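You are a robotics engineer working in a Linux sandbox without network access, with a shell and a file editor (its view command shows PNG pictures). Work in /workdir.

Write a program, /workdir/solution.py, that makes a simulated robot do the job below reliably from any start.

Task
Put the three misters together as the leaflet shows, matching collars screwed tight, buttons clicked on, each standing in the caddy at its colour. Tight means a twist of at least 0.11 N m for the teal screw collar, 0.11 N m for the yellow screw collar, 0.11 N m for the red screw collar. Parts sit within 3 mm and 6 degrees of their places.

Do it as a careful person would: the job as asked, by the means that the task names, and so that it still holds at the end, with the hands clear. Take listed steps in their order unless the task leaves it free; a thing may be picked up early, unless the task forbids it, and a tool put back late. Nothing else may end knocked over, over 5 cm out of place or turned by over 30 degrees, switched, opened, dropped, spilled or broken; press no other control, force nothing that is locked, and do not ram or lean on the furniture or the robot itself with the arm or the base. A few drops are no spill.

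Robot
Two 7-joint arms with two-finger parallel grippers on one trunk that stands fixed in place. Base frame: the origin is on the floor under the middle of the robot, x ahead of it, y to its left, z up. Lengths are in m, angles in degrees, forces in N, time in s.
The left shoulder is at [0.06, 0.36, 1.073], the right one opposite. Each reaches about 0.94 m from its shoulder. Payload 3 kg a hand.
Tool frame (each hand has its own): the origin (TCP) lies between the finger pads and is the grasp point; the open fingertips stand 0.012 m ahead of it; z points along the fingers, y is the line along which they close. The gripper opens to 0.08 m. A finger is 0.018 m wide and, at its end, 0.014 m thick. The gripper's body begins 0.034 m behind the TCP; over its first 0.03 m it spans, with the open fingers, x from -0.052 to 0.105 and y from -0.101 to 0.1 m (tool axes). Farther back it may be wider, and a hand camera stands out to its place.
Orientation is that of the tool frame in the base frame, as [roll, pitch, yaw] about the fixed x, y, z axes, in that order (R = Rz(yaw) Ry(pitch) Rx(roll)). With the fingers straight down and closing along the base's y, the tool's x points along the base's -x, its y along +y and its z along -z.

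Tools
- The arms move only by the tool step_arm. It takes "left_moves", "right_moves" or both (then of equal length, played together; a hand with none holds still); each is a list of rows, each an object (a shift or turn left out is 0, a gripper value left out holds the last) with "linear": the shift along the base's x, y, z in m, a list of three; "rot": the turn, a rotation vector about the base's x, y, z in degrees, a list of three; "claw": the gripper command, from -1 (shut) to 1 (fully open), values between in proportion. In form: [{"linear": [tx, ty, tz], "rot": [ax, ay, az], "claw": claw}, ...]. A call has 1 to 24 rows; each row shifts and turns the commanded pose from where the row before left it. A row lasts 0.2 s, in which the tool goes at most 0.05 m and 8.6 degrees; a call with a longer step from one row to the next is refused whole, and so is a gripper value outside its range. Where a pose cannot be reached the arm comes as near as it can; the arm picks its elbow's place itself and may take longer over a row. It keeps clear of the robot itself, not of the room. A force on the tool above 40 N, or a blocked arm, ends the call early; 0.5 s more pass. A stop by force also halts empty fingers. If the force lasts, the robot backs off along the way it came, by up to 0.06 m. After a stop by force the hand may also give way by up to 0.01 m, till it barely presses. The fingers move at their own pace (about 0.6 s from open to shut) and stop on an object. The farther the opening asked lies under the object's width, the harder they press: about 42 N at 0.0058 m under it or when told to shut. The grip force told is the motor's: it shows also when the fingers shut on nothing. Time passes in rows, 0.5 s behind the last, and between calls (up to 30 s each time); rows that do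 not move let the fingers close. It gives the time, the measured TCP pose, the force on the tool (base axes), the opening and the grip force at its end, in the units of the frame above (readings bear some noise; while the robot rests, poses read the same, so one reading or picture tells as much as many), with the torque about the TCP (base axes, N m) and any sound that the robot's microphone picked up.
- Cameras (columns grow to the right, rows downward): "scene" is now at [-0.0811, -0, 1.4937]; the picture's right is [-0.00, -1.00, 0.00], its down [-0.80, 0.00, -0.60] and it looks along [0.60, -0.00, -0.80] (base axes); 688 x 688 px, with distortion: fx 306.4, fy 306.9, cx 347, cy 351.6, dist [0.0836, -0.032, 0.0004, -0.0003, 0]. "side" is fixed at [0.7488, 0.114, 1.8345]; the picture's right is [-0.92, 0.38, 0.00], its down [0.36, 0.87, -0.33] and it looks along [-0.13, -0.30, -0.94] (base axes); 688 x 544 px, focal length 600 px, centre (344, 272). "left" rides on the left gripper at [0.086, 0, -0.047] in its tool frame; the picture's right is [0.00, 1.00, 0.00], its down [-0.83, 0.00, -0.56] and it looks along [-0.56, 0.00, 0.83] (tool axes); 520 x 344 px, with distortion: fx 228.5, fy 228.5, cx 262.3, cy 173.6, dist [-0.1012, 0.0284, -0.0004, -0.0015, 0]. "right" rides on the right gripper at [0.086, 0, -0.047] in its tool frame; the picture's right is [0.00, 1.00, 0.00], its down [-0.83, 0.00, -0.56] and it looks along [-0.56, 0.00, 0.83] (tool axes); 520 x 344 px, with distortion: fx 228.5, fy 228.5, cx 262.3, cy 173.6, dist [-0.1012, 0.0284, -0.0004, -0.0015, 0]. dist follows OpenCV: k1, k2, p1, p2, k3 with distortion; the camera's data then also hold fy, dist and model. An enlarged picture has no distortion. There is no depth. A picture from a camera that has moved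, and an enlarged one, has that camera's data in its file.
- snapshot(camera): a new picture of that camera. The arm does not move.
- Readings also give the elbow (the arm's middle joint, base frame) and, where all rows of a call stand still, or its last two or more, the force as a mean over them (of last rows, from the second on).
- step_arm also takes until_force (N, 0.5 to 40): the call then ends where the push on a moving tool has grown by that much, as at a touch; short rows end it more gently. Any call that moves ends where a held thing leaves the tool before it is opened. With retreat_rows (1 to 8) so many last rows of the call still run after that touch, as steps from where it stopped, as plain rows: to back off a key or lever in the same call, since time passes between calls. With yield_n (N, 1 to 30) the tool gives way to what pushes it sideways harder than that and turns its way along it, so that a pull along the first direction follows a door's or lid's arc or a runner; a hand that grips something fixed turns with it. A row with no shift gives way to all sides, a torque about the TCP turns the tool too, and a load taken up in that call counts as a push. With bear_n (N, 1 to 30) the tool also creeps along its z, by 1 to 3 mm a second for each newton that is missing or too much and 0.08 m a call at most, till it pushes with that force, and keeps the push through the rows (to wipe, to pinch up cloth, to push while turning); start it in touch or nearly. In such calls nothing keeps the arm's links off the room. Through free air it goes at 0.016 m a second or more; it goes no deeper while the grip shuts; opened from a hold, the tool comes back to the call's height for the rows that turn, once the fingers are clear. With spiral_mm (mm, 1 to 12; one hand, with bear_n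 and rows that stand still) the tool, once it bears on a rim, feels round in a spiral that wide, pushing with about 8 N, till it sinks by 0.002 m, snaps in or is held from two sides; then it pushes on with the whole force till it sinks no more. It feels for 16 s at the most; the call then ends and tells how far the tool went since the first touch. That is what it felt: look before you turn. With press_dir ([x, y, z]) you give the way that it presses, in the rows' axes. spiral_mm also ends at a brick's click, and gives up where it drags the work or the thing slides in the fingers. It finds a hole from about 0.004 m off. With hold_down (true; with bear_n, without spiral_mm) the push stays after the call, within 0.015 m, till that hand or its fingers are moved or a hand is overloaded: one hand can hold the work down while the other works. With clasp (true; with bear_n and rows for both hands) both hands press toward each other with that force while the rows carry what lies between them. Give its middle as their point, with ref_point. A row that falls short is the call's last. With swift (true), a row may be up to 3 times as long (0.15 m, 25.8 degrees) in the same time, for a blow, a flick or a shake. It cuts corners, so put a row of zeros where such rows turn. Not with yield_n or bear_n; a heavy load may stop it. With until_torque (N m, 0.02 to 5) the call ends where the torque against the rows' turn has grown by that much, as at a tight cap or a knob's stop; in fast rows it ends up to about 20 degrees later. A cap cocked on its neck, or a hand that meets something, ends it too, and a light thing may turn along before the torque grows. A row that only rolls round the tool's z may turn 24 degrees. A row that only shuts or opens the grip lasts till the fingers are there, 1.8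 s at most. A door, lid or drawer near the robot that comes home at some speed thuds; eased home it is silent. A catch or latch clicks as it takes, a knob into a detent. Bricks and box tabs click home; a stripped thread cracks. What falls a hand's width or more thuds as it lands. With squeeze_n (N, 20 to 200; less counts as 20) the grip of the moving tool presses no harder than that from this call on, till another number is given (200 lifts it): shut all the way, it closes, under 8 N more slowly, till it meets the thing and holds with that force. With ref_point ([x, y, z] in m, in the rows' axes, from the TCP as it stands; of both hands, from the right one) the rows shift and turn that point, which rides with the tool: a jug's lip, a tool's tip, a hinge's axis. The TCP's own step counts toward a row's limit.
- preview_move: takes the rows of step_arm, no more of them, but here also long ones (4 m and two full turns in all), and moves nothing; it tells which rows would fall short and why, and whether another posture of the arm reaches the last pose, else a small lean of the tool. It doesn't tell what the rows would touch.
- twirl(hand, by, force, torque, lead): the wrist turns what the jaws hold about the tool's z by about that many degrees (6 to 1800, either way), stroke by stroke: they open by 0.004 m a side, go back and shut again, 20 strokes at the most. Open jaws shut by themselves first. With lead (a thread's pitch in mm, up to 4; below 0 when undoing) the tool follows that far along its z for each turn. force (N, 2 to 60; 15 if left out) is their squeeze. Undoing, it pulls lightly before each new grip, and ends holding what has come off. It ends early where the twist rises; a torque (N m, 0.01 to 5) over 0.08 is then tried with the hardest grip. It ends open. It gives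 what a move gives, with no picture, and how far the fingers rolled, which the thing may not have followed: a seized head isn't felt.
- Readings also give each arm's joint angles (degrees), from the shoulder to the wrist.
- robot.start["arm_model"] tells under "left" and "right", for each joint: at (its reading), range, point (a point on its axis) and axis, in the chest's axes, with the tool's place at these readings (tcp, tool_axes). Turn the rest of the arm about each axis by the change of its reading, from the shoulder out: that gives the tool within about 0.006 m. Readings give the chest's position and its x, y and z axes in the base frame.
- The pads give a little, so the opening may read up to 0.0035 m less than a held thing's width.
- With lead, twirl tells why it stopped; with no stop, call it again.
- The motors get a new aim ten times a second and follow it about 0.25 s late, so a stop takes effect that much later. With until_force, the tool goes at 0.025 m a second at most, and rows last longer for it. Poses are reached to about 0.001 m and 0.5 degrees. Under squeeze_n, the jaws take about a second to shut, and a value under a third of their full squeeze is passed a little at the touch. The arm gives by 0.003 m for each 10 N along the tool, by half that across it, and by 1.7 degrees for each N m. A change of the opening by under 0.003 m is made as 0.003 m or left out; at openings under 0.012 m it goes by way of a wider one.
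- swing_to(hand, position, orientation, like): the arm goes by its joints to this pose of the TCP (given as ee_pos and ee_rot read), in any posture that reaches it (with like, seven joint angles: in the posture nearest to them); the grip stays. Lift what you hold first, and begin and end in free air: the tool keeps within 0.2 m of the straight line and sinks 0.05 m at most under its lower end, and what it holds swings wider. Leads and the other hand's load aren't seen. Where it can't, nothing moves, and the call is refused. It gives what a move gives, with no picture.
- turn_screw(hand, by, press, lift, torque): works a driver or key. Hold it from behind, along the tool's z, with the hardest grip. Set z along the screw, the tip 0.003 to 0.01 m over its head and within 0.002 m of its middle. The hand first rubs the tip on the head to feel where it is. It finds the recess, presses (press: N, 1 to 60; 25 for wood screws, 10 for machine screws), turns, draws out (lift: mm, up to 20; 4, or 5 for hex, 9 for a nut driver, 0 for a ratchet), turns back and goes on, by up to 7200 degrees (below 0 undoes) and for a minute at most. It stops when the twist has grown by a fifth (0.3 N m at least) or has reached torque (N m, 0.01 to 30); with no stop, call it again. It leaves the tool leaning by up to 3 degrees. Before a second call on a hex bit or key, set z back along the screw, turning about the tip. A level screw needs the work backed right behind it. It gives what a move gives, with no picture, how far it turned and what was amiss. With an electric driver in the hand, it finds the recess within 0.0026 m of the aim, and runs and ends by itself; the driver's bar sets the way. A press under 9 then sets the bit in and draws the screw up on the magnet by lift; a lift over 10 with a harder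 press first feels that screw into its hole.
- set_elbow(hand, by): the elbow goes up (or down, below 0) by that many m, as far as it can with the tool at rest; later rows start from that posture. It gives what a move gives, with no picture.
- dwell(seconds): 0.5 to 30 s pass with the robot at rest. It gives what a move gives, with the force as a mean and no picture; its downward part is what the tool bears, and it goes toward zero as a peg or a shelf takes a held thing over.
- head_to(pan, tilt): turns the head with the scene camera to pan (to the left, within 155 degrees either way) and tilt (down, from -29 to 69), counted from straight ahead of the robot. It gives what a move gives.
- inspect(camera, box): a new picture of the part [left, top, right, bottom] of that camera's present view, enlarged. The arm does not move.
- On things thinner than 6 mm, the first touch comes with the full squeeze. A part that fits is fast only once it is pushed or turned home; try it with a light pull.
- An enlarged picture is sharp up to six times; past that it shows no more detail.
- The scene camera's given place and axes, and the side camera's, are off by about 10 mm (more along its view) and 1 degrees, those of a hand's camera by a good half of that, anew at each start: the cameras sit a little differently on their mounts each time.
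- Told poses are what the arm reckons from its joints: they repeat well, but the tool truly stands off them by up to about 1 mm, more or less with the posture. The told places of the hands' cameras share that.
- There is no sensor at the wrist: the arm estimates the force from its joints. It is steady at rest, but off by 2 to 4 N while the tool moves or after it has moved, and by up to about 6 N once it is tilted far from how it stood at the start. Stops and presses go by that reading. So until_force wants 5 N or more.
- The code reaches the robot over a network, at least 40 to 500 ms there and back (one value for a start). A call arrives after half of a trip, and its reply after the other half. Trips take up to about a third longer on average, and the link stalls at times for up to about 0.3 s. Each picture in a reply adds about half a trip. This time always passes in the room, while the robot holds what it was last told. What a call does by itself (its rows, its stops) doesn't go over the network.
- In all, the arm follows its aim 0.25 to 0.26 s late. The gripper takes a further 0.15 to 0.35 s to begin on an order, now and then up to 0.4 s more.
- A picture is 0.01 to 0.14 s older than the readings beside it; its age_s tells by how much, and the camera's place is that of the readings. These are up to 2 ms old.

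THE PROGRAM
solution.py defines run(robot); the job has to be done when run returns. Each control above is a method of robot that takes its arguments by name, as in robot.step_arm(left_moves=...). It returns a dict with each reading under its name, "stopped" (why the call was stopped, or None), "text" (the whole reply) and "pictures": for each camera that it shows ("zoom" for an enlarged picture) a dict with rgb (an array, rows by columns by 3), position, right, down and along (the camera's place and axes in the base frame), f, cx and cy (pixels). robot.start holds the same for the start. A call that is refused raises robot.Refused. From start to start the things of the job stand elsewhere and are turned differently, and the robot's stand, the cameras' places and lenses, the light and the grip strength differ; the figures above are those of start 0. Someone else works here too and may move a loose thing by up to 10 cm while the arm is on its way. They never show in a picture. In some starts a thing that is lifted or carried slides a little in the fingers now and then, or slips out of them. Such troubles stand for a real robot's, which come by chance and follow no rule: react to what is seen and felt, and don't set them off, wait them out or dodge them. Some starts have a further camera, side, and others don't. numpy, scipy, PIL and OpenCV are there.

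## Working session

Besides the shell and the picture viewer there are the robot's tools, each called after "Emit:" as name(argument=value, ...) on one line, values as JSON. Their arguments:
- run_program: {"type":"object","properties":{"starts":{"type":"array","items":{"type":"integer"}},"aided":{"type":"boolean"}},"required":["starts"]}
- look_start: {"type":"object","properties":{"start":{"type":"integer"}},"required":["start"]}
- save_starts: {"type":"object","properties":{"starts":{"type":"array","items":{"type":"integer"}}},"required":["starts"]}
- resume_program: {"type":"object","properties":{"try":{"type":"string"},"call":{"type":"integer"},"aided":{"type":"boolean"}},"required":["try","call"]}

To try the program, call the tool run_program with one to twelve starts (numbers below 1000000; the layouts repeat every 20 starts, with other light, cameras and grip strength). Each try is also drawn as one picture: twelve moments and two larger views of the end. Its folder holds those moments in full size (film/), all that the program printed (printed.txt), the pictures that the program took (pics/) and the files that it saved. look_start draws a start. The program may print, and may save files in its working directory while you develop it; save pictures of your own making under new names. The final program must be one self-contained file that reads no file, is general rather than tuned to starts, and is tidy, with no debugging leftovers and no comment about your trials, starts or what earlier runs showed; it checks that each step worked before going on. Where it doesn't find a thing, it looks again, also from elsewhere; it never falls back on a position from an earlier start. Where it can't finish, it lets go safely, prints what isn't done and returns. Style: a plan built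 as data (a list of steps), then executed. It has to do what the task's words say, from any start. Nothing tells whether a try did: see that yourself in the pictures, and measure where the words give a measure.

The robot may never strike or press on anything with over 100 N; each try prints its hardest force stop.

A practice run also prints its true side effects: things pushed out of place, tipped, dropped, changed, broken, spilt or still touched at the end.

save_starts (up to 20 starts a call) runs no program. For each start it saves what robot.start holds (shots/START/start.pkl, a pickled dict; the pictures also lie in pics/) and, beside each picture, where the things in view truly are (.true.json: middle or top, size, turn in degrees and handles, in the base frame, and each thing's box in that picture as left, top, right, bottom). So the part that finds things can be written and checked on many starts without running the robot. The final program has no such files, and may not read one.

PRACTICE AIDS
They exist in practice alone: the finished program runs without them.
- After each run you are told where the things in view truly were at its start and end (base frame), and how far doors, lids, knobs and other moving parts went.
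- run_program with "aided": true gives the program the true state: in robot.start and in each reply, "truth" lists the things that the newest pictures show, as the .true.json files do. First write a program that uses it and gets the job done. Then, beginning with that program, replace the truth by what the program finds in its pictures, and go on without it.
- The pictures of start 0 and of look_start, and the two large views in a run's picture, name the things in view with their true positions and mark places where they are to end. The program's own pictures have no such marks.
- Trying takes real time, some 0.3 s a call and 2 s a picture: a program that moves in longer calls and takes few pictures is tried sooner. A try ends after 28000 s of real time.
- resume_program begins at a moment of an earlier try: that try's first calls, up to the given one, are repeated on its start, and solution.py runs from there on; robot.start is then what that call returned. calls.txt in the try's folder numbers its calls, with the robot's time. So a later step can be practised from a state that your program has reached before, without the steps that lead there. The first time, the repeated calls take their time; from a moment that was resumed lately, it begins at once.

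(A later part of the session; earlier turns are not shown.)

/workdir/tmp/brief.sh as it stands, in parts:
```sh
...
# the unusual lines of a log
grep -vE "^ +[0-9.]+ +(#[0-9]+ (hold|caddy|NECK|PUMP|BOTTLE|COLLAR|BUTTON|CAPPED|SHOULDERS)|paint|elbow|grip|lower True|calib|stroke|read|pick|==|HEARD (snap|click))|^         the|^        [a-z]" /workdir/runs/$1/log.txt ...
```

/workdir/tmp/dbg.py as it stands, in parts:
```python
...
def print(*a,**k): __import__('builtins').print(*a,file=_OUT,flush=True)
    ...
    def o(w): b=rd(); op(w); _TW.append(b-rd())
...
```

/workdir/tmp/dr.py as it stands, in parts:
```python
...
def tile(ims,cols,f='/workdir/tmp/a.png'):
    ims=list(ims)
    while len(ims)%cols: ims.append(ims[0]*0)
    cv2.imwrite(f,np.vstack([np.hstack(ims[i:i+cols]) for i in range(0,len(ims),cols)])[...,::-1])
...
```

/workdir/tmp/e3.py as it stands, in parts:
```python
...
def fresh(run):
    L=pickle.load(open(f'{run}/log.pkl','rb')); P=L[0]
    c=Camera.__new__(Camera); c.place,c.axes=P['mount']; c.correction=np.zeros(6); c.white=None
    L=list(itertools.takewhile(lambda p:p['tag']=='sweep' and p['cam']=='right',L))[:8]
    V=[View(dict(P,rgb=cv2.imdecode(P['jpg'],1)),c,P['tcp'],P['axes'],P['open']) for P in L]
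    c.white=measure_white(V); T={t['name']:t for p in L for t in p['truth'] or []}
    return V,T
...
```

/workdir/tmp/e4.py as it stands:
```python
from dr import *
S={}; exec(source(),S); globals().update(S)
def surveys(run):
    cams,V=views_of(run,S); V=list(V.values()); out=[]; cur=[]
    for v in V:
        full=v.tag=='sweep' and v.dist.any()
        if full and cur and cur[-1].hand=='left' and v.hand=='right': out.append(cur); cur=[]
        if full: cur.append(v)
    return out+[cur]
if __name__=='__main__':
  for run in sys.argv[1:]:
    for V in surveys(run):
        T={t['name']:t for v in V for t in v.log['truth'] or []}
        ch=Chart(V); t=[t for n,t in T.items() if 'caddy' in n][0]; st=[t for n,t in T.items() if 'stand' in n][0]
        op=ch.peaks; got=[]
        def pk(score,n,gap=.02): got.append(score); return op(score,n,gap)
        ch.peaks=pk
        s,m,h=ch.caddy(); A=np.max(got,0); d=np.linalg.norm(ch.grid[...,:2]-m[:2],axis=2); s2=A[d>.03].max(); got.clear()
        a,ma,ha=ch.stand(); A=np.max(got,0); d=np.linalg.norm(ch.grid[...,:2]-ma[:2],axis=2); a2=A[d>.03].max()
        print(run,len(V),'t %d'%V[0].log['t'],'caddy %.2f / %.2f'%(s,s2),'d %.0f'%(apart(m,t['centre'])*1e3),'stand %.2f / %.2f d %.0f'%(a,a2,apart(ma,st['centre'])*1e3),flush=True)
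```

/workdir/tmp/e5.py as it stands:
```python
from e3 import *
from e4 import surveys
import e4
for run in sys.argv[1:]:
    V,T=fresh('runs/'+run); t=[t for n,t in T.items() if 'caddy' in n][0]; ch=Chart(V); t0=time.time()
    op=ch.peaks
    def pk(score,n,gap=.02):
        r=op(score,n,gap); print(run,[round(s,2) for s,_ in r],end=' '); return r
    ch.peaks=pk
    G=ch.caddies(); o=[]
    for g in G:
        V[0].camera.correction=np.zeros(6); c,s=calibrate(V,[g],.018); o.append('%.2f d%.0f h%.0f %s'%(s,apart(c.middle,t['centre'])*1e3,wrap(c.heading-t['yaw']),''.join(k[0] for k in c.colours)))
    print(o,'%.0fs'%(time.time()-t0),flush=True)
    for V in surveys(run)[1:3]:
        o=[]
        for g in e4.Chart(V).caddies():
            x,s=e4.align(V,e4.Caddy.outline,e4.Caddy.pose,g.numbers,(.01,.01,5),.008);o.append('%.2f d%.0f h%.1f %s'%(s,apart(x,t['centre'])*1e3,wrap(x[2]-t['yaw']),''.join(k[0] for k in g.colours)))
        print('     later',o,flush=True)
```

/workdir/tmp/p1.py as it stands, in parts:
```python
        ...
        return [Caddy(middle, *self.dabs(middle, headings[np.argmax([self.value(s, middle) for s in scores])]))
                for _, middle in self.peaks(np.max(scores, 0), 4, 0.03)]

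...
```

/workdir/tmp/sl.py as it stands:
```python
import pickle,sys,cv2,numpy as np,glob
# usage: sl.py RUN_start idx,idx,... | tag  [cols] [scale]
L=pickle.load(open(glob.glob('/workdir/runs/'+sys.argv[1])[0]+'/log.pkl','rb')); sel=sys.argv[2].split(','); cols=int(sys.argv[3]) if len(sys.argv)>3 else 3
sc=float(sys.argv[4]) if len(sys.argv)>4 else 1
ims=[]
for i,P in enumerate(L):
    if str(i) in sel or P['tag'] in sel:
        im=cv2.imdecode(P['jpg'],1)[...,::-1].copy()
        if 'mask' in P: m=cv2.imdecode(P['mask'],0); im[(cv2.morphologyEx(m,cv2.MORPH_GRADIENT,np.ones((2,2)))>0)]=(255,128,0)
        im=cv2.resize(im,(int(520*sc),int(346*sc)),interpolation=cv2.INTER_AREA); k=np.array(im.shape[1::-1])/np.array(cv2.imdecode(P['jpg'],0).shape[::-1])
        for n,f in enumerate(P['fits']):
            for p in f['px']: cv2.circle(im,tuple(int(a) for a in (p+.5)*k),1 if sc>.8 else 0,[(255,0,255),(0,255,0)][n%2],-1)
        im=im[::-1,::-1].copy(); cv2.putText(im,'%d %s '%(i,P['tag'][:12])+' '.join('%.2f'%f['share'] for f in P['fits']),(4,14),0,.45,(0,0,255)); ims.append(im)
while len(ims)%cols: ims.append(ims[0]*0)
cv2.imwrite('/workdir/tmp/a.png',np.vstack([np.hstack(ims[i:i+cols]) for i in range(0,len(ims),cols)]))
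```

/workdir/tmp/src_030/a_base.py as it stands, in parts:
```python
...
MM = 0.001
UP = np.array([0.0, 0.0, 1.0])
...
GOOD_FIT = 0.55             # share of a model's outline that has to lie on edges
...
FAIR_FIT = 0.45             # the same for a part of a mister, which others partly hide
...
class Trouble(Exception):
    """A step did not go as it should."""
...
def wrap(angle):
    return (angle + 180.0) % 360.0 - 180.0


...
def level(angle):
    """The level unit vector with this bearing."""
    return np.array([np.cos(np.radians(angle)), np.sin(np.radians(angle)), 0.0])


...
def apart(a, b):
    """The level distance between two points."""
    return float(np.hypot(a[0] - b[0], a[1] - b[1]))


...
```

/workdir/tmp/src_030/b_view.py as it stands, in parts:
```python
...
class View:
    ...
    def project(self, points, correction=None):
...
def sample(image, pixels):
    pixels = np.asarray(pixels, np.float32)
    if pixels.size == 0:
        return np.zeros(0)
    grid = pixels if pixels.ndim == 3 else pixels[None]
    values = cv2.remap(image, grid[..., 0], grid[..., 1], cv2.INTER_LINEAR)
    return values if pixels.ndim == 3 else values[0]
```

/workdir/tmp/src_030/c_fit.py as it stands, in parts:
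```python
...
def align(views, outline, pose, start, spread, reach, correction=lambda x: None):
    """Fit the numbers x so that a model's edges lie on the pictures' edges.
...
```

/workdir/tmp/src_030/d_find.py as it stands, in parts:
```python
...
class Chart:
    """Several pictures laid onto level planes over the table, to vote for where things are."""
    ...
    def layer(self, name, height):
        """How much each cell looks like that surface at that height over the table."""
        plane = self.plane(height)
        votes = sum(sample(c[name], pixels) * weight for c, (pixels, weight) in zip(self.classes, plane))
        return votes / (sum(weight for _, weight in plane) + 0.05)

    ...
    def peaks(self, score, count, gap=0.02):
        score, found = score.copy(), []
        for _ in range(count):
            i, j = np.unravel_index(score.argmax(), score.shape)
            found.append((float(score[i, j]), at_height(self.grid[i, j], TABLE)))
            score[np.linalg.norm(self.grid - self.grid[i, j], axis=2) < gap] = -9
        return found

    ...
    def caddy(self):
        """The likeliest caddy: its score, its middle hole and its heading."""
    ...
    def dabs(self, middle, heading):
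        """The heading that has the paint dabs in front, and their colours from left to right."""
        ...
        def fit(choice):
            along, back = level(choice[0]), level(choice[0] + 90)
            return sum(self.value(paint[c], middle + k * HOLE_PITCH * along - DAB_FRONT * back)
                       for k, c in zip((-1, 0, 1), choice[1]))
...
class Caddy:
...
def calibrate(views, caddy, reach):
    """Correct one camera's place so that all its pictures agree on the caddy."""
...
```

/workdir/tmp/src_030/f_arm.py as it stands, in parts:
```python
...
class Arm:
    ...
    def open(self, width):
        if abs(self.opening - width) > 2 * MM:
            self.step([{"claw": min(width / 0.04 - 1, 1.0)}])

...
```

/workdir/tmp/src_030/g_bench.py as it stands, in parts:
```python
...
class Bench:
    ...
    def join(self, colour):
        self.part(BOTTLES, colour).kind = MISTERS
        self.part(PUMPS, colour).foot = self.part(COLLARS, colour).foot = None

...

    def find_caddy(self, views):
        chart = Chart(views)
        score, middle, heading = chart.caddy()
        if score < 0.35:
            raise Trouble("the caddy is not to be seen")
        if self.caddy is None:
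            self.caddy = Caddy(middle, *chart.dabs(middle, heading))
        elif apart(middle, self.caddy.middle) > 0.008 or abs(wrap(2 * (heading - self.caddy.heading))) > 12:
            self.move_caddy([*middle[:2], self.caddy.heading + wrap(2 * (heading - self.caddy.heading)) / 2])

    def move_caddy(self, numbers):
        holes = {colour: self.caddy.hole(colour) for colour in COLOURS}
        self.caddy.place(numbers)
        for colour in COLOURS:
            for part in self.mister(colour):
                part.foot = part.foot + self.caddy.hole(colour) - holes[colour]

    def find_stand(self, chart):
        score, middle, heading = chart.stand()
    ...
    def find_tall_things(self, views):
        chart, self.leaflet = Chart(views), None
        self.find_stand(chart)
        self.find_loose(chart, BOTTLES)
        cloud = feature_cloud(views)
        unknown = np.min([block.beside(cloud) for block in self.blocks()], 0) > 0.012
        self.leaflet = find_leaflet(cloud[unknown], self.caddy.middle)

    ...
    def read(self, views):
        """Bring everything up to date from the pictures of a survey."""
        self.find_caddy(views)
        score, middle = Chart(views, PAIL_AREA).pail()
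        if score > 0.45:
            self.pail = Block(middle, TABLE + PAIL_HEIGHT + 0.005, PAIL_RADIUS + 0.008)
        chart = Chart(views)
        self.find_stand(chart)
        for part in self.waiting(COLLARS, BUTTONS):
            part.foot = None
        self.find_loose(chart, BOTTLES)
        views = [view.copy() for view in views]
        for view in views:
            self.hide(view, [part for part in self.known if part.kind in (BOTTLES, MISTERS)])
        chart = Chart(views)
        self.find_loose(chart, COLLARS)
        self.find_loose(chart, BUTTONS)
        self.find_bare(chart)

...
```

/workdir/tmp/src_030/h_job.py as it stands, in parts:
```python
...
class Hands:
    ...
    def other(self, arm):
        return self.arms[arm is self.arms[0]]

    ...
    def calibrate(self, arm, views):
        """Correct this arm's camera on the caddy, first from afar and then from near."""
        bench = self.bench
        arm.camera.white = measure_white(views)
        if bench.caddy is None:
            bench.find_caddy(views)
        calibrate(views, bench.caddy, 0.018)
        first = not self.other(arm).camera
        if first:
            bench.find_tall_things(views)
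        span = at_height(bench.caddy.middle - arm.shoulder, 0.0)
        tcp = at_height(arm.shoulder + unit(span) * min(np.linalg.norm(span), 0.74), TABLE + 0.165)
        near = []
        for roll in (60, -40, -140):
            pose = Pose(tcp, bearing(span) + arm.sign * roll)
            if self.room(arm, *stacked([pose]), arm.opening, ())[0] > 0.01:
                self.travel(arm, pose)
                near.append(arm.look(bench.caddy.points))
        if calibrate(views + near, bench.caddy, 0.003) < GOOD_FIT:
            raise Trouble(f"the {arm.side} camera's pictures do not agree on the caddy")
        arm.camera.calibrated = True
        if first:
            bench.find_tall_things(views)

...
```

```bash
cd /workdir && cat > tmp/ed.py <<'E'
import glob
def _f(f): return '/workdir/'+f if '/' in f else glob.glob(f'/workdir/src/{f}*.py')[0]
def sub(f,a,b,n=1):
    f=_f(f); s=open(f).read(); assert a in s,(f,a); open(f,'w').write(s.replace(a,b) if n==0 else s.replace(a,b,n))
def cut(f,a,b,new):
    f=_f(f); s=open(f).read(); i=s.index(a); j=s.index(b,i) if b else len(s); open(f,'w').write(s[:i]+new+s[j:])
E
python tmp/p1.py; (python tmp/e5.py 030_start6{1,2,5,7} 020_start21 > tmp/e3a.txt &  python tmp/e5.py 030_start7{2,6,8} 025_start45 020_start33 > tmp/e3b.txt; wait); cat tmp/e3a.txt tmp/e3b.txt
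```

```text
030_start61 [0.6, 0.45, 0.35, 0.31] ['0.98 d7 h-0 tyr', '0.72 d66 h0 yrt', '0.37 d112 h92 ytr', '0.77 d65 h-0 rty'] 7s
     later ['0.77 d8 h-0.2 tyr', '0.58 d66 h-0.0 yrt', '0.61 d65 h-0.5 rty', '0.42 d56 h178.4 ryt']
030_start62 [0.25, 0.17, 0.16, 0.16] ['0.98 d9 h-0 tyr', '0.73 d66 h-0 yrt', '0.38 d239 h82 ytr', '0.41 d222 h97 ytr'] 8s
030_start72 [0.8, 0.58, 0.47, 0.35] ['0.99 d9 h-0 tyr', '0.69 d65 h-0 yrt', '0.76 d66 h-0 rty', '0.49 d77 h80 rty'] 6s
     later ['0.76 d9 h-0.3 tyr', '0.58 d65 h-0.3 yrt', '0.41 d97 h-103.2 try', '0.31 d59 h-0.9 tyr']
030_start76 [0.76, 0.52, 0.4, 0.36] ['0.98 d8 h0 tyr', '0.70 d66 h0 yrt', '0.75 d65 h0 rty', '0.47 d82 h-95 ryt'] 6s
     later ['0.76 d9 h0.2 tyr', '0.57 d65 h0.2 yrt', '0.39 d58 h-179.2 ryt', '0.32 d58 h0.5 tyr']
030_start78 [0.6, 0.46, 0.28, 0.27] ['0.98 d8 h-0 tyr', '0.71 d67 h-0 yrt', '0.42 d79 h-101 tyr', '0.74 d64 h-0 rty'] 3s
     later ['0.72 d8 h-0.2 tyr', '0.55 d67 h-0.1 yrt', '0.38 d84 h85.8 tyr', '0.37 d56 h-179.0 ryt']
     later ['0.74 d8 h-0.2 tyr', '0.56 d66 h-0.0 yrt', '0.37 d88 h91.1 tyr', '0.35 d130 h169.7 ytr']
025_start45 [0.69, 0.49, 0.33, 0.3] ['0.97 d8 h0 tyr', '0.74 d65 h0 yrt', '0.76 d66 h0 rty', '0.49 d84 h-92 tyr'] 3s
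     later ['0.90 d8 h0.1 tyr', '0.64 d65 h0.1 yrt', '0.50 d90 h95.2 ryt', '0.67 d66 h0.0 rty']
020_start33 [0.47, 0.36, 0.23, 0.23] ['0.99 d7 h-0 tyr', '0.71 d65 h-0 yrt', '0.44 d78 h-101 ytr', '0.30 d51 h2 ytr'] 4s
     later ['0.77 d7 h-0.3 tyr', '0.59 d65 h-0.2 yrt', '0.38 d58 h180.0 ryt', '0.35 d65 h102.3 tyr']Traceback (most recent call last):
  File "/workdir/tmp/e5.py", line 14, in <module>
    for V in surveys(run)[1:3]:
             ~~~~~~~^^^^^
  File "/workdir/tmp/e4.py", line 4, in surveys
    cams,V=views_of(run,S); V=list(V.values()); out=[]; cur=[]
           ~~~~~~~~^^^^^^^
  File "/workdir/tmp/dr.py", line 7, in views_of
    P=[p for p in L if p['cam']==h][-1]; c=S['Camera'].__new__(S['Camera']); c.place,c.axes=P['mount']; c.correction,c.white=P['corr'],P['white']; c.calibrated=True; cams[h]=c
      ~~~~~~~~~~~~~~~~~~~~~~~~~~~~~^^^^
IndexError: list index out of range
```

```bash
cd /workdir && cat > tmp/e6.py <<'E'
from e3 import *
ims=[]
for run in ('030_start62','020_start21','030_start67','020_start33'):
    V,T=fresh('runs/'+run); ch=Chart(V); w0=ch.layer('wood',.032); G=ch.caddies(); c,s=calibrate(V,G[:1],.018); ch=Chart(V); w=ch.layer('wood',.032)
    print(run,V[0].camera.correction*[1e3,1e3,1e3,1,1,1])
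    P=c.middle+.032*UP+np.array([k*.0325*level(c.heading) for k in (-1,1)])
    for v in V:
        rgb=(sample(v.smooth,v.project(P))/v.camera.white).astype(np.float32); print('   ',cv2.cvtColor(rgb[None],cv2.COLOR_RGB2HSV)[0].round(2).ravel(),sample(v.smooth,v.project(P))[0])
    ims.append(np.hstack([V[5].rgb]+[cv2.resize(np.dstack([a*255]*3).astype(np.uint8),(380,344)) for a in (w0,w)]))
tile(ims,1)
E
python tmp/e6.py
```

```text
030_start62 [ -1.71  -1.61 -10.44  -0.01  -0.7    0.38]
    [32.5   0.39  0.98 33.3   0.38  1.  ] [201.83 164.78 120.53]
    [33.47  0.38  1.05 32.01  0.38  1.06] [215.42 177.47 129.22]
    [33.74  0.38  0.96 33.51  0.37  0.98] [197.98 163.54 118.96]
    [33.18  0.38  1.01 32.74  0.38  1.  ] [208.12 171.32 125.37]
    [34.94  0.39  0.91 33.81  0.39  0.9 ] [187.33 155.25 110.39]
    [33.39  0.37  0.98 32.06  0.35  0.96] [202.05 167.8  124.39]
    [33.73  0.36  0.91 32.7   0.34  0.87] [187.98 156.87 116.55]
    [31.4   0.36  1.1  33.06  0.34  1.04] [226.78 186.14 140.75]
020_start21 [ 9.28 -0.91 -9.91 -0.39 -0.47 -0.15]
    [33.75  0.37  1.03 33.    0.37  1.04] [192.   176.48 140.48]
    [33.19  0.36  1.   34.02  0.37  0.98] [187.12 171.61 137.66]
    [32.74  0.36  1.01 32.67  0.36  1.01] [187.54 171.25 137.51]
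    [83.63  0.05  0.16 32.36  0.37  1.09] [29.27 32.71 32.63]
    [32.59  0.37  1.04 32.22  0.38  1.03] [194.01 176.22 140.52]
    [34.23  0.38  0.92 33.27  0.37  0.92] [171.26 156.67 122.12]
    [34.47  0.37  0.93 33.27  0.36  0.93] [174.16 160.27 125.82]
    [32.32  0.36  1.13 34.63  0.33  0.5 ] [211.47 192.61 155.27]
030_start67 [-6.03  1.31 -0.71  0.02  0.35  0.52]
    [36.41  0.36  1.   48.01  0.29  1.  ] [254.08 217.26 152.98]
    [46.48  0.31  1.   61.76  0.25  1.  ] [253.48 234.69 164.24]
    [40.87  0.33  1.   54.37  0.27  1.  ] [253.55 225.86 159.57]
    [34.09  0.34  0.93 48.06  0.3   1.  ] [235.61 200.31 146.42]
    [29.19  0.42  0.99 34.31  0.4   1.  ] [252.54 197.03 137.21]
    [39.92  0.35  1.   41.51  0.35  1.  ] [254.01 222.87 153.96]
    [35.41  0.38  1.   41.33  0.35  1.  ] [253.76 213.73 148.78]
    [40.06  0.33  1.   48.95  0.3   1.  ] [253.88 224.7  158.83]
020_start33 [ 3.62  5.04  2.68 -0.85  0.15 -0.23]
    [36.17  0.35  1.02 32.01  0.36  1.01] [254.04 211.6  146.24]
    [45.16  0.28  1.03 38.53  0.32  1.03] [254.31 228.92 161.9 ]
    [33.79  0.37  1.02 31.98  0.37  1.  ] [253.73 205.72 141.42]
    [43.3   0.31  1.03 37.28  0.35  1.03] [254.1  224.38 154.51]
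    [31.78  0.43  0.94 32.01  0.42  0.87] [231.88 179.39 117.89]
    [33.42  0.41  1.03 32.26  0.42  0.93] [254.07 201.6  133.69]
    [32.03  0.42  0.99 32.42  0.42  0.9 ] [244.84 190.83 126.42]
    [33.31  0.38  1.02 32.27  0.39  0.96] [253.66 203.57 138.56]
```

View /workdir/tmp/a.png

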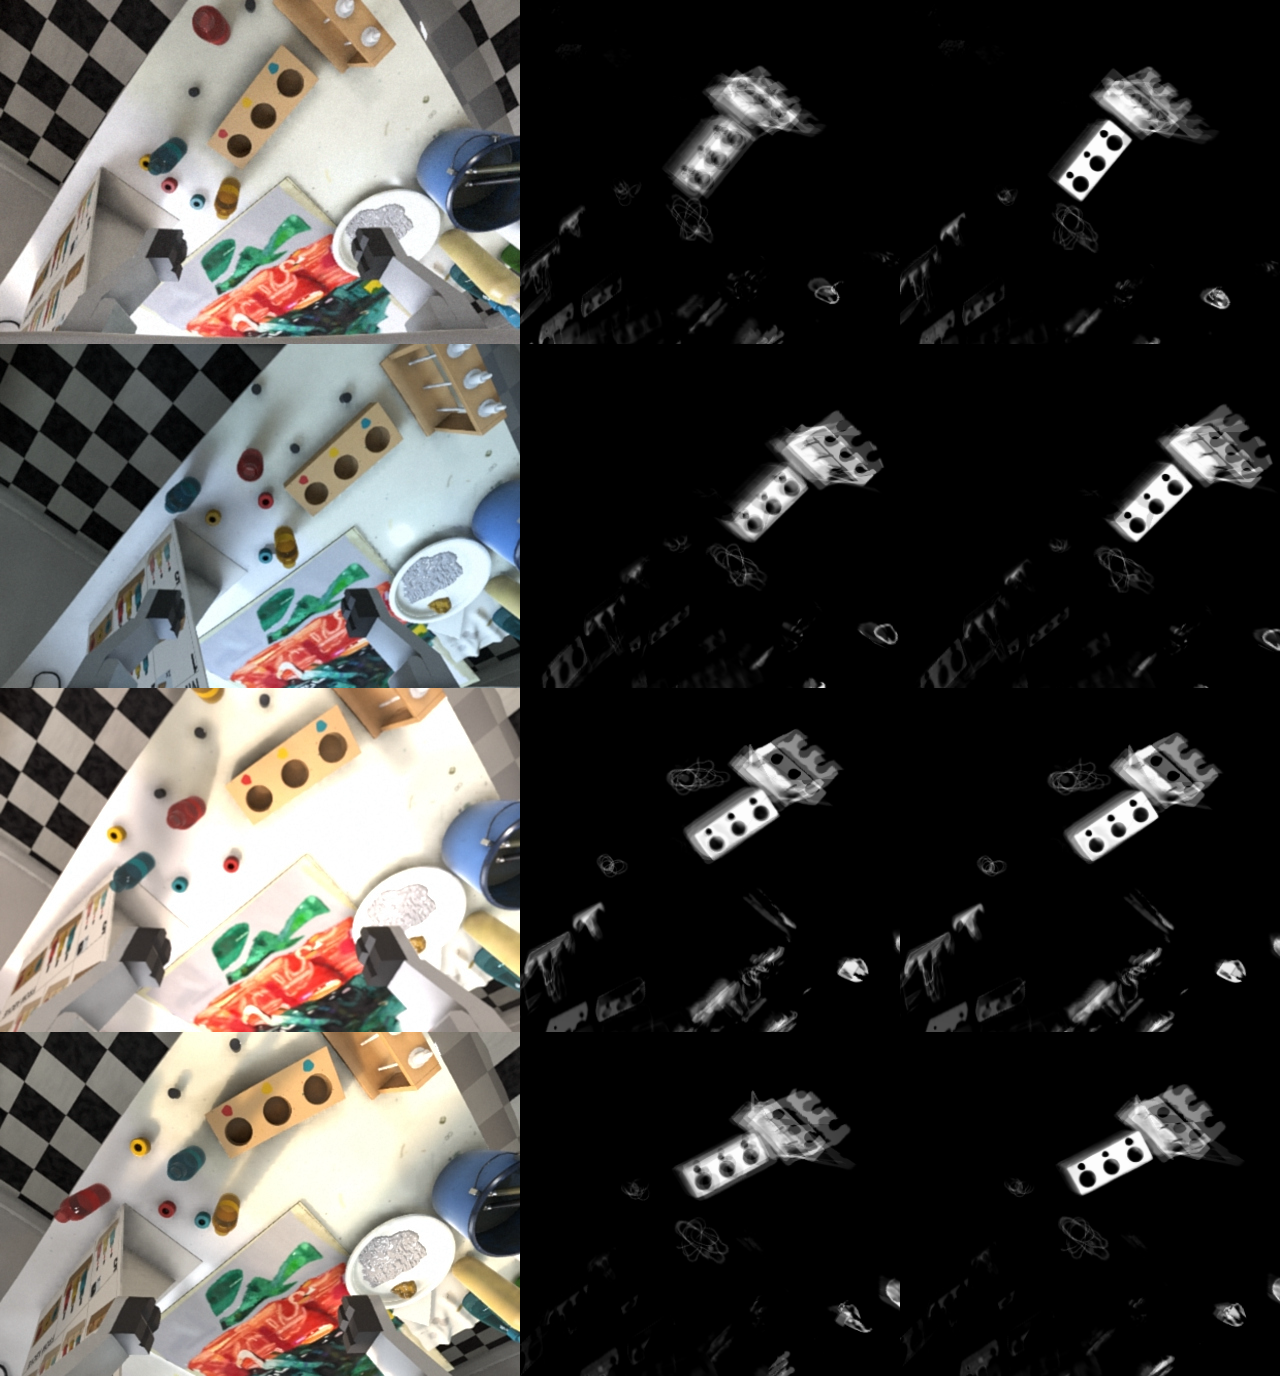

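```bash
cd /workdir && cat > tmp/e7.py <<'E'
from e3 import *
for run in sys.argv[1:]:
    V,T=fresh('runs/'+run); t=[t for n,t in T.items() if 'caddy' in n][0]; t0=time.time(); o=[]
    for v in V:
        g=Chart([v]).caddies()[0]; ok=apart(g.middle,t['centre'])<.03 and abs(wrap(g.heading-t['yaw']))<12
        s=''
        if ok:
            V[0].camera.correction=np.zeros(6); c,sh=calibrate(V,[g],.018); s=' %.2f'%sh; V[0].camera.correction=np.zeros(6)
        o.append((''.join(k[0] for k in g.colours)+s) if ok else '-')
    print(run,o,'%.0fs'%(time.time()-t0),flush=True)
E
(python tmp/e7.py 030_start6{1,2,5,7,3,8} 020_start21 > tmp/e3a.txt &  python tmp/e7.py 030_start7{2,6,8,0,7} 025_start45 020_start33 > tmp/e3b.txt; wait); cat tmp/e3a.txt tmp/e3b.txt; grep -h calib runs/0[23]*/log.txt | awk 'NR%2==0' | sed 's/.*\[//' | awk '{print sqrt($4*$4+$5*$5+$6*$6)}' | sort -n | tail -8
```

```text
030_start61 ['tyr 0.98', 'tyr 0.98', 'tyr 0.98', '-', 'tyr 0.98', 'tyr 0.98', 'tyr 0.98', 'tyr 0.98'] 14s
030_start62 ['tyr 0.98', 'tyr 0.98', 'tyr 0.98', 'tyr 0.98', 'tyr 0.98', 'tyr 0.98', 'tyr 0.98', 'tyr 0.98'] 14s
030_start65 ['try 0.98', '-', 'tyr 0.98', 'tyr 0.97', 'tyr 0.98', 'tyr 0.98', 'tyr 0.98', 'tyr 0.98'] 15s
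030_start67 ['tyr 0.98', '-', 'tyr 0.98', '-', 'tyr 0.98', 'tyr 0.98', 'tyr 0.98', 'tyr 0.98'] 12s
030_start63 ['tyr 0.99', 'tyr 0.99', 'tyr 0.99', 'tyr 0.99', 'tyr 0.99', 'tyr 1.00', 'tyr 1.00', 'tyr 0.99'] 14s
030_start68 ['-', '-', 'tyr 0.97', 'tyr 0.97', 'tyr 0.97', 'tyr 0.97', 'tyr 0.98', 'tyr 0.97'] 14s
020_start21 ['tyr 0.97', 'tyr 0.97', 'tyr 0.97', '-', 'tyr 0.97', 'tyr 0.96', 'tyr 0.97', 'tyr 0.97'] 15s
030_start72 ['tyr 0.99', 'tyr 0.99', 'tyr 0.99', 'tyr 0.99', 'tyr 0.99', 'tyr 0.99', 'tyr 0.99', 'tyr 0.99'] 15s
030_start76 ['tyr 0.98', 'tyr 0.98', 'tyr 0.98', 'tyr 0.98', 'tyr 0.98', 'tyr 0.98', 'tyr 0.98', 'tyr 0.98'] 13s
030_start78 ['tyr 0.98', 'tyr 0.98', 'tyr 0.98', 'tyr 0.98', 'tyr 0.98', 'tyr 0.98', 'tyr 0.98', 'tyr 0.98'] 15s
030_start70 ['tyr 0.98', 'tyr 0.98', 'tyr 0.98', 'tyr 0.98', 'tyr 0.98', 'tyr 0.98', 'tyr 0.98', 'tyr 0.98'] 16s
030_start77 ['tyr 0.97', 'tyr 0.97', 'tyr 0.97', 'tyr 0.97', 'tyr 0.97', 'tyr 0.97', 'tyr 0.97', 'tyr 0.97'] 15s
025_start45 ['try 0.97', 'try 0.97', 'tyr 0.97', 'tyr 0.97', 'tyr 0.97', 'tyr 0.97', 'tyr 0.97', 'tyr 0.97'] 16s
020_start33 ['tyr 0.99', 'tyr 0.99', 'tyr 0.99', 'tyr 0.99', 'tyr 0.99', 'tyr 0.99', 'tyr 0.99', 'tyr 0.99'] 13s
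11.9766
12.0258
12.1314
12.3276
13.3694
13.3757
13.4985
14.7421
```

```bash
cd /workdir && cat > tmp/p2.py <<'E'
from ed import *
cut('g_bench','    def find_caddy(self, views):','    def move_caddy','''    def find_caddy(self, views):
        """Find the caddy with a camera that is not calibrated yet, so that its pictures differ a little."""
        views[0].camera.correction = np.zeros(6)
        guesses = [Chart(some).caddies()[0] for some in (views, *([view] for view in views[-4:]))]
        self.caddy, _ = calibrate(views, guesses, 0.018)
        self.caddy.heading, self.caddy.colours = Chart(views).dabs(self.caddy.middle, self.caddy.heading)

    def follow_caddy(self, views):
        """See whether the caddy has been moved."""
        fits = [align(views, Caddy.outline, Caddy.pose, guess.numbers, (0.01, 0.01, 5), 0.008)
                for guess in (self.caddy, *Chart(views).caddies())]
        numbers, share = max(fits, key=lambda fit: fit[1])
        if share < FAIR_FIT:
            raise Trouble("the caddy is not to be seen")
        if apart(numbers, self.caddy.middle) > 3 * MM or abs(wrap(numbers[2] - self.caddy.heading)) > 2:
            self.move_caddy(numbers)

''')
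sub('g_bench','''        if score < 0.35:
            raise Trouble("the drying''','''        if score < 0.25:
            raise Trouble("the drying''')
sub('g_bench','        self.find_caddy(views)\n','        self.follow_caddy(views)\n')
sub('h_job','''        if bench.caddy is None:
            bench.find_caddy(views)
        calibrate(views, bench.caddy, 0.018)
        first = not self.other(arm).camera
        if first:
            bench.find_tall_things(views)
''','''        first = not self.other(arm).camera
        if first:
            bench.find_caddy(views)
            bench.find_tall_things(views)
        else:
            calibrate(views, [bench.caddy], 0.018)
''')
sub('h_job','if calibrate(views + near, bench.caddy, 0.003) < GOOD_FIT:','if calibrate(views + near, [bench.caddy], 0.003)[1] < GOOD_FIT:')
sub('d_find','self.peaks(np.max(scores, 0), 4, 0.03)','self.peaks(np.max(scores, 0), 3, 0.03)')
E
python tmp/p2.py; sed -n '/== put a pump into the yellow/,/== look/p' runs/030_start77/log.txt | cut -c1-220 | head -60; grep -n -B12 -A8 "lower False" runs/030_start69/log.txt | cut -c1-200
```

```text
  246.7 == put a pump into the yellow bottle
  246.7 pick the yellow mister's pump right 90 0
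  248.0   elbow right [ 15  24  25 103 -12  54 -36] [ 15  24  25 103 -12  54 -36]
  251.0   #35 PUMP 0.89 [482.8  78.3 900. ] shift [ 0.3  0.8 -0. ] true spray pump d [ 0.2 -0.3] z [0.81, 0.924] tilt 0
  260.1   grip right 11.0 [ -0.3  -0.  -16.7] F 32
  262.9   elbow right [ 17  15  30 108  -8  58 -39] [ 17  15  30 108  -8  58 -39]
  267.6   #36 hold pump 0.60 [ -0.3  -0.  -16.7] d [0.1 0.1 1.7] dtilt 0.2 z 1016.0 true spray pump d [ 0.5 -0.5] z [0.926, 1.04] tilt 0
  269.2   #37 NECK 0.72 [619.5  -1.  808. ] shift [ 0.  -0.2 -0. ] true yellow mister bottle d [ 0.5 -0. ] z [0.808, 0.907] tilt 0
  281.8   lower True h 77 [ 0.6  0.2 -0. ] [-1.1 -1.6  1.3]
  285.1   #38 NECK 0.76 [619.4  -1.1 808. ] shift [-0.1 -0.2 -0. ] true yellow mister bottle d [0.6 0.1] z [0.808, 0.907] tilt 0
  285.1   #38 PUMP 0.90 [619.9  -1.  907. ] shift [ 0.5 -0.2 -0. ] true spray pump d [0.1 0. ] z [0.817, 0.931] tilt 0
  285.1 == put a pump into the red bottle
  285.1 pick the red mister's pump right 90 0
  286.6   elbow right [ 13  28  22  97 -12  57 -37] [ 13  28  22  97 -12  57 -37]
  289.0   #39 PUMP 0.94 [514.9 109.6 900. ] shift [ 0.5  0.3 -0. ] true spray pump d [0.1 0.4] z [0.81, 0.924] tilt 0
  296.4   grip right 11.0 [ -0.2   0.  -16.4] F 32
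  299.2   elbow right [ 20  23  28  97 -12  62 -37] [ 20  23  28  97 -12  62 -37]
  304.4   #40 hold pump 0.55 [ -0.2   0.  -16.4] d [ 4.6  0.2 -3.9] dtilt 0.9 z 1010.2 true spray pump d [-2.  -3.8] z [0.924, 1.039] tilt 1
  306.4   #41 NECK 0.69 [673.9 -37.  808. ] shift [ 0.   0.3 -0. ] true red mister bottle d [ 0.1 -0. ] z [0.808, 0.907] tilt 0
  322.8   lower False h 72 [ 1.2  1.8 -4.5] [-0.8 -1.1 15.4]
  326.6   elbow right [ 10  28  20  86  -9  66 -40] [ 10  28  20  86  -9  66 -40]
  329.6   #42 hold pump 0.83 [  4.4   0.2 -20.3] d [ 0.8  0.1 -0.3] dtilt 1.0 z 1013.1 true spray pump d [-4.  -1.5] z [0.927, 1.042] tilt 1
  331.3   #43 NECK 0.67 [673.8 -37.6 808. ] shift [-0.1 -0.3  0. ] true red mister bottle d [ 0.2 -0.4] z [0.808, 0.907] tilt 0
  344.1   lower False h 22 [ 1.4  0.6 -4.3] [ 0.5 -0.7  8.4]
  350.2   #44 hold pump 0.74 [  5.2   0.3 -20.6] d [ 0.7 -0.2 -0.3] dtilt 0.8 z 1013.7 true spray pump d [-1.2 -4.1] z [0.926, 1.041] tilt 2
  352.5   #45 NECK 0.65 [672.9 -36.2 808. ] shift [-1.  1. -0.] true red mister bottle d [ 0.1 -0.8] z [0.808, 0.907] tilt 0
  366.9   lower True h 72 [ 1.2  0.4 -2.3] [ 0.7 -2.3  1.5]
  370.4   #46 NECK 0.82 [672.7 -37.5 808. ] shift [-1.1 -0.2  0. ] true red mister bottle d [0.3 0.5] z [0.808, 0.907] tilt 0
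  370.4   #46 PUMP 0.86 [672.5 -38.  907. ] shift [-1.3 -0.7 -0. ] true spray pump d [ 0.5 -0. ] z [0.817, 0.931] tilt 0
  370.4 == look for the collars and buttons again
152-  767.7   #74 caddy 0.98 shift [ 0.   0.1 -0.1]
153-  776.8   lower True h -74 [ 0.2 -0.3  0.2] [-1.2 -0.7  1. ]
154-  780.6   #75 CAPPED 0.59 [566.7  77.5 895. ] shift [ 0.1 -0.1  0. ] true spray pump d [0.3 0.5] z [0.817, 0.931] tilt 0
155-  780.6 == start the red collar on its thread
156-  780.6 pick the red mister's collar right 34 0
157-  782.6   elbow left [  7  14  22 118  -7  48 -39] [  7  14  22 118  -7  48 -39]
158-  791.9   #76 COLLAR 0.92 [ 661.2 -256.5  800. ] shift [ 1.2 -1.5  0. ] true red screw collar d [-0.2  0.5] z [0.8, 0.817] tilt 0
159-  791.9      paint 0.88
160-  800.3   grip right 27.5 [ -0.   -0.  -15.7] F 43
161-  815.1   #77 hold collar 0.93 [ -0.   -0.  -15.7] d [-0.1 -0.2  0.2] dtilt -0.0 z 949.1 true red screw collar d [-0.9  0.3] z [0.949, 0.966] tilt 0
162-  816.5   #78 NECK 0.70 [624.5 109.  808. ] shift [ 0.8 -0.1  0. ] true red mister bottle d [-0.5 -0. ] z [0.808, 0.907] tilt 0
163-  816.5   #78 PUMP 0.95 [624.9 108.6 907. ] shift [ 1.3 -0.6  0. ] true spray pump d [0.1 0.4] z [0.817, 0.931] tilt 0
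164:  826.8   lower False h 234 [1.2 0.3 7. ] [ 1.  -1.2  1.6]
165-  829.5   elbow right [  14   45   36   75  -27   68 -182] [  29   40   13   76   -9   64 -190]
166-  832.7   #79 hold collar 0.96 [ -0.2  -0.2 -15.5] d [-0. -0.  0.] dtilt 0.0 z 949.7 true red screw collar d [-0.3 -0.5] z [0.949, 0.967] tilt 0
167-  834.1   #80 NECK 0.77 [624.3 109.3 808. ] shift [0.6 0.1 0. ] true red mister bottle d [-0.3 -0.3] z [0.808, 0.907] tilt 0
168-  834.1   #80 PUMP 1.00 [624.8 109.  907. ] shift [ 1.1 -0.1  0. ] true spray pump d [ 0.2 -0. ] z [0.817, 0.931] tilt 0
169:  847.0   lower False h 184 [-0.5 -0.1  8.3] [ 1.2 -0.1  0.3]
170-  851.6   #81 hold collar 0.90 [ -0.2  -0.2 -15.5] d [ 0.  0. -0.] dtilt 0.0 z 949.5 true red screw collar d [-0.1 -0.4] z [0.949, 0.967] tilt 0
171-  853.5   #82 NECK 0.71 [624.6 109.5 808. ] shift [ 1.   0.3 -0. ] true red mister bottle d [-0.6 -0.5] z [0.808, 0.907] tilt 0
172-  853.5   #82 PUMP 0.99 [625.1 109.1 907. ] shift [ 1.5 -0.  -0. ] true spray pump d [-0.1 -0.1] z [0.817, 0.931] tilt 0
173-  865.9   lower True h 234 [0.  0.6 1.3] [ 1.2 -1.7  0.6]
174-  875.6   stroke 300 z 898.7 93.5
175-  875.6 == screw the red collar down
176-  877.0   elbow right [ 62  44 -32  76  23  66  93] [ 58  42 -26  76  19  65  95]
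177-  888.5   #83 CAPPED 0.78 [624.8 110.3 898.9] shift [1.2 1.1 0.2] true spray pump d [ 0.2 -0.3] z [0.817, 0.931] tilt 0
```

```bash
cd /workdir && grep -h "lower" runs/030*/log.txt runs/02[056]*/log.txt | grep -E "False" | cut -c1-150; echo; for f in runs/030*/log.txt; do awk '/==/{k=$3" "$4" "$5} /lower/{print k, $0}' $f; done | grep "put a pump" | sed 's/.*\[ *\([-0-9. ]*\)\] \[\(.*\)\]/\1 | \2/' | sort -k3 -n | head -50
```

```text
  444.4   lower False h 71 [ 2.2  2.  -4.2] [-2.3  2.5 22.2]
  468.7   lower False h 121 [ 1.   1.8 -4.2] [-2.2  2.2 12.2]
  826.8   lower False h 234 [1.2 0.3 7. ] [ 1.  -1.2  1.6]
  847.0   lower False h 184 [-0.5 -0.1  8.3] [ 1.2 -0.1  0.3]
  322.8   lower False h 72 [ 1.2  1.8 -4.5] [-0.8 -1.1 15.4]
  344.1   lower False h 22 [ 1.4  0.6 -4.3] [ 0.5 -0.7  8.4]

1.2  1.8 -4.5 | -0.8 -1.1 15.4
1.4  0.6 -4.3 |  0.5 -0.7  8.4
1.   1.8 -4.2 | -2.2  2.2 12.2
2.2  2.  -4.2 | -2.3  2.5 22.2
1.2  0.4 -2.3 |  0.7 -2.3  1.5
1.1  0.9 -2.1 | -1.5  0.4  0.6
0.9 -0.1 -1.3 | -1.5 -0.4  3.4
0.7  0.4 -1.1 | -0.6  0.8  3.5
-0.   0.6 -0.4 | 2.4 0.8 2.4
-0.1 -0.6 -0.3 | -1.9  0.6  0.6
-0.2 -0.3 -0.2 | 0.1 0.2 1.6
-0.1  0.2 -0.1 |  0.  -0.4  4.2
0.5 -0.8 -0.1 |  0.1 -0.2  3.5
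0.6 -0.  -0.1 | -0.2 -1.4  1.4
0.9  0.5 -0.1 | -0.4  0.9  2. 
-0.1  0.1 -0.  | -1.5 -1.5  1.5
0.1 0.4 0.  | -1.6  0.4 -1.7
0.2 0.4 0.  |  1.3 -1.4  1.9
0.3  0.7 -0.  |  0.  -2.1 -0.3
0.6  0.2 -0.  | -1.1 -1.6  1.3
0.2 1.  0.1 |  0.8 -0.1  1.1
0.3 -0.4  0.1 | -1.3  0.4  1.1
0.3 0.4 0.1 | -0.5  0.5  0.5
0.5 1.1 0.1 | -0.4  1.6  1.3
0.7 -0.1  0.1 | -2.2 -0.7  1.3
0.7 -0.5  0.1 |  0.4 -0.4  1.7
0.7 0.3 0.1 |  1.8  0.8 -0.6
-0.1 -0.6  0.2 |  1.3 -0.4  1.2
0.3 0.  0.2 | -1.1  2.2  1.2
0.6 0.8 0.2 | 0.6 1.2 2.1
1.  -0.1  0.2 | -1.1 -0.7  0.2
0.7 -0.7  0.3 | -1.1 -0.2  2. 
1.1 -0.6  0.3 | -3.5  1.1  2.1
0.2 0.9 0.4 | -1.5  0.2  1.7
0.5 0.  0.7 |  2.1 -0.5  1.5
0.4 1.  1.4 | 1.3 0.5 1.7
0.3 0.5 3.4 | -1.2 -0.4 -0.8
```

```bash
cd /workdir && grep -B14 -A12 "lower False" runs/030_start63/log.txt | cut -c1-200; python tmp/sl.py 030_start77 36,40,42,44 2 1.4
```

```text
  359.7 pick the yellow mister's pump right 91 0
  362.9   #39 PUMP 0.96 [452.6  63.7 900. ] shift [-2.4  1.2 -0. ] true spray pump d [0.4 0.3] z [0.81, 0.924] tilt 0
  370.6   grip right 11.0 [ -0.1   0.  -16.3] F 23
  378.7   #40 hold pump 0.62 [ -0.1   0.  -16.3] d [0.1 0.1 0.2] dtilt 0.4 z 1014.2 true spray pump d [0.2 0.2] z [0.924, 1.038] tilt 1
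  380.6   #41 NECK 0.54 [583.2 -27.3 808. ] shift [-0.2  0.   0. ] true yellow mister bottle d [-0.2  0.3] z [0.808, 0.907] tilt 0
  395.5   lower True h 77 [0.1 0.4 0. ] [-1.6  0.4 -1.7]
  399.2   #42 NECK 0.68 [583.3 -27.  808. ] shift [-0.   0.3  0. ] true yellow mister bottle d [-0.3 -0. ] z [0.808, 0.907] tilt 0
  399.2   #42 PUMP 0.89 [583.4 -26.8 907. ] shift [0.1 0.5 0. ] true spray pump d [-0.4 -0.2] z [0.817, 0.931] tilt 0
  399.2 == put a pump into the red bottle
  399.2 pick the red mister's pump right 91 0
  403.5   #43 PUMP 0.97 [484.6  95.4 900. ] shift [-2.2  1.1  0. ] true spray pump d [-0.6 -0.4] z [0.81, 0.924] tilt 0
  410.2   grip right 11.0 [ -0.   -0.  -15.7] F 23
  418.2   #44 hold pump 0.64 [ -0.   -0.  -15.7] d [ 4.3  0.1 -3.4] dtilt 1.1 z 1009.9 true spray pump d [-1.3 -3.4] z [0.923, 1.038] tilt 1
  420.5   #45 NECK 0.59 [622.6 -77.8 808. ] shift [-0.4 -0.1  0. ] true red mister bottle d [ 0.4 -0.2] z [0.808, 0.907] tilt 0
  444.4   lower False h 71 [ 2.2  2.  -4.2] [-2.3  2.5 22.2]
  450.9   #46 hold pump 0.65 [  4.3   0.1 -19.1] d [ 1.3 -0.3 -0.3] dtilt 1.4 z 1013.6 true spray pump d [ 2.6 -3.7] z [0.928, 1.042] tilt 0
  453.2   #47 NECK 0.72 [622.9 -78.1 808. ] shift [-0.  -0.4  0. ] true red mister bottle d [0.1 0.1] z [0.808, 0.907] tilt 0
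  468.7   lower False h 121 [ 1.   1.8 -4.2] [-2.2  2.2 12.2]
  475.3   #48 hold pump 0.68 [  5.6  -0.1 -19.3] d [ 1.2  0.  -0.7] dtilt 0.5 z 1013.5 true spray pump d [-2.5 -4. ] z [0.928, 1.043] tilt 1
  477.4   #49 NECK 0.65 [624.3 -78.1 808. ] shift [ 1.3 -0.4  0. ] true red mister bottle d [-0.3  0.1] z [0.808, 0.907] tilt 0
  491.2   lower True h 61 [0.3 0.5 3.4] [-1.2 -0.4 -0.8]
  495.4   #50 NECK 0.80 [623.7 -77.5 808. ] shift [0.7 0.2 0. ] true red mister bottle d [0.3 0.5] z [0.808, 0.907] tilt 0
  495.4   #50 PUMP 0.99 [623.5 -77.6 907. ] shift [ 0.6  0.1 -0. ] true spray pump d [-0.5 -0.4] z [0.817, 0.931] tilt 0
  495.4 == look for the collars and buttons again
  502.3   elbow right [ 18 -26 -20 132  -9  73 -16] [ 18 -26 -20 132  -9  73 -16]
  505.8   elbow right [ 18 -18 -27 124  -8  72 -30] [ 18 -18 -27 124  -8  72 -30]
  509.7   elbow right [ 21 -15 -17 121  -4  73  -8] [ 21 -15 -17 121  -4  73  -8]
  515.0   elbow right [ 25   4 -15 100  -6  81 -48] [ 25   4 -15 100  -6  81 -48]
  524.6   elbow right [ 41  25 -15  74  11  90  25] [ 41  25 -15  74  11  90  25]
  529.4   elbow right [ 48  17 -20  88  16  76  85] [ 48  17 -20  88  16  76  85]
```

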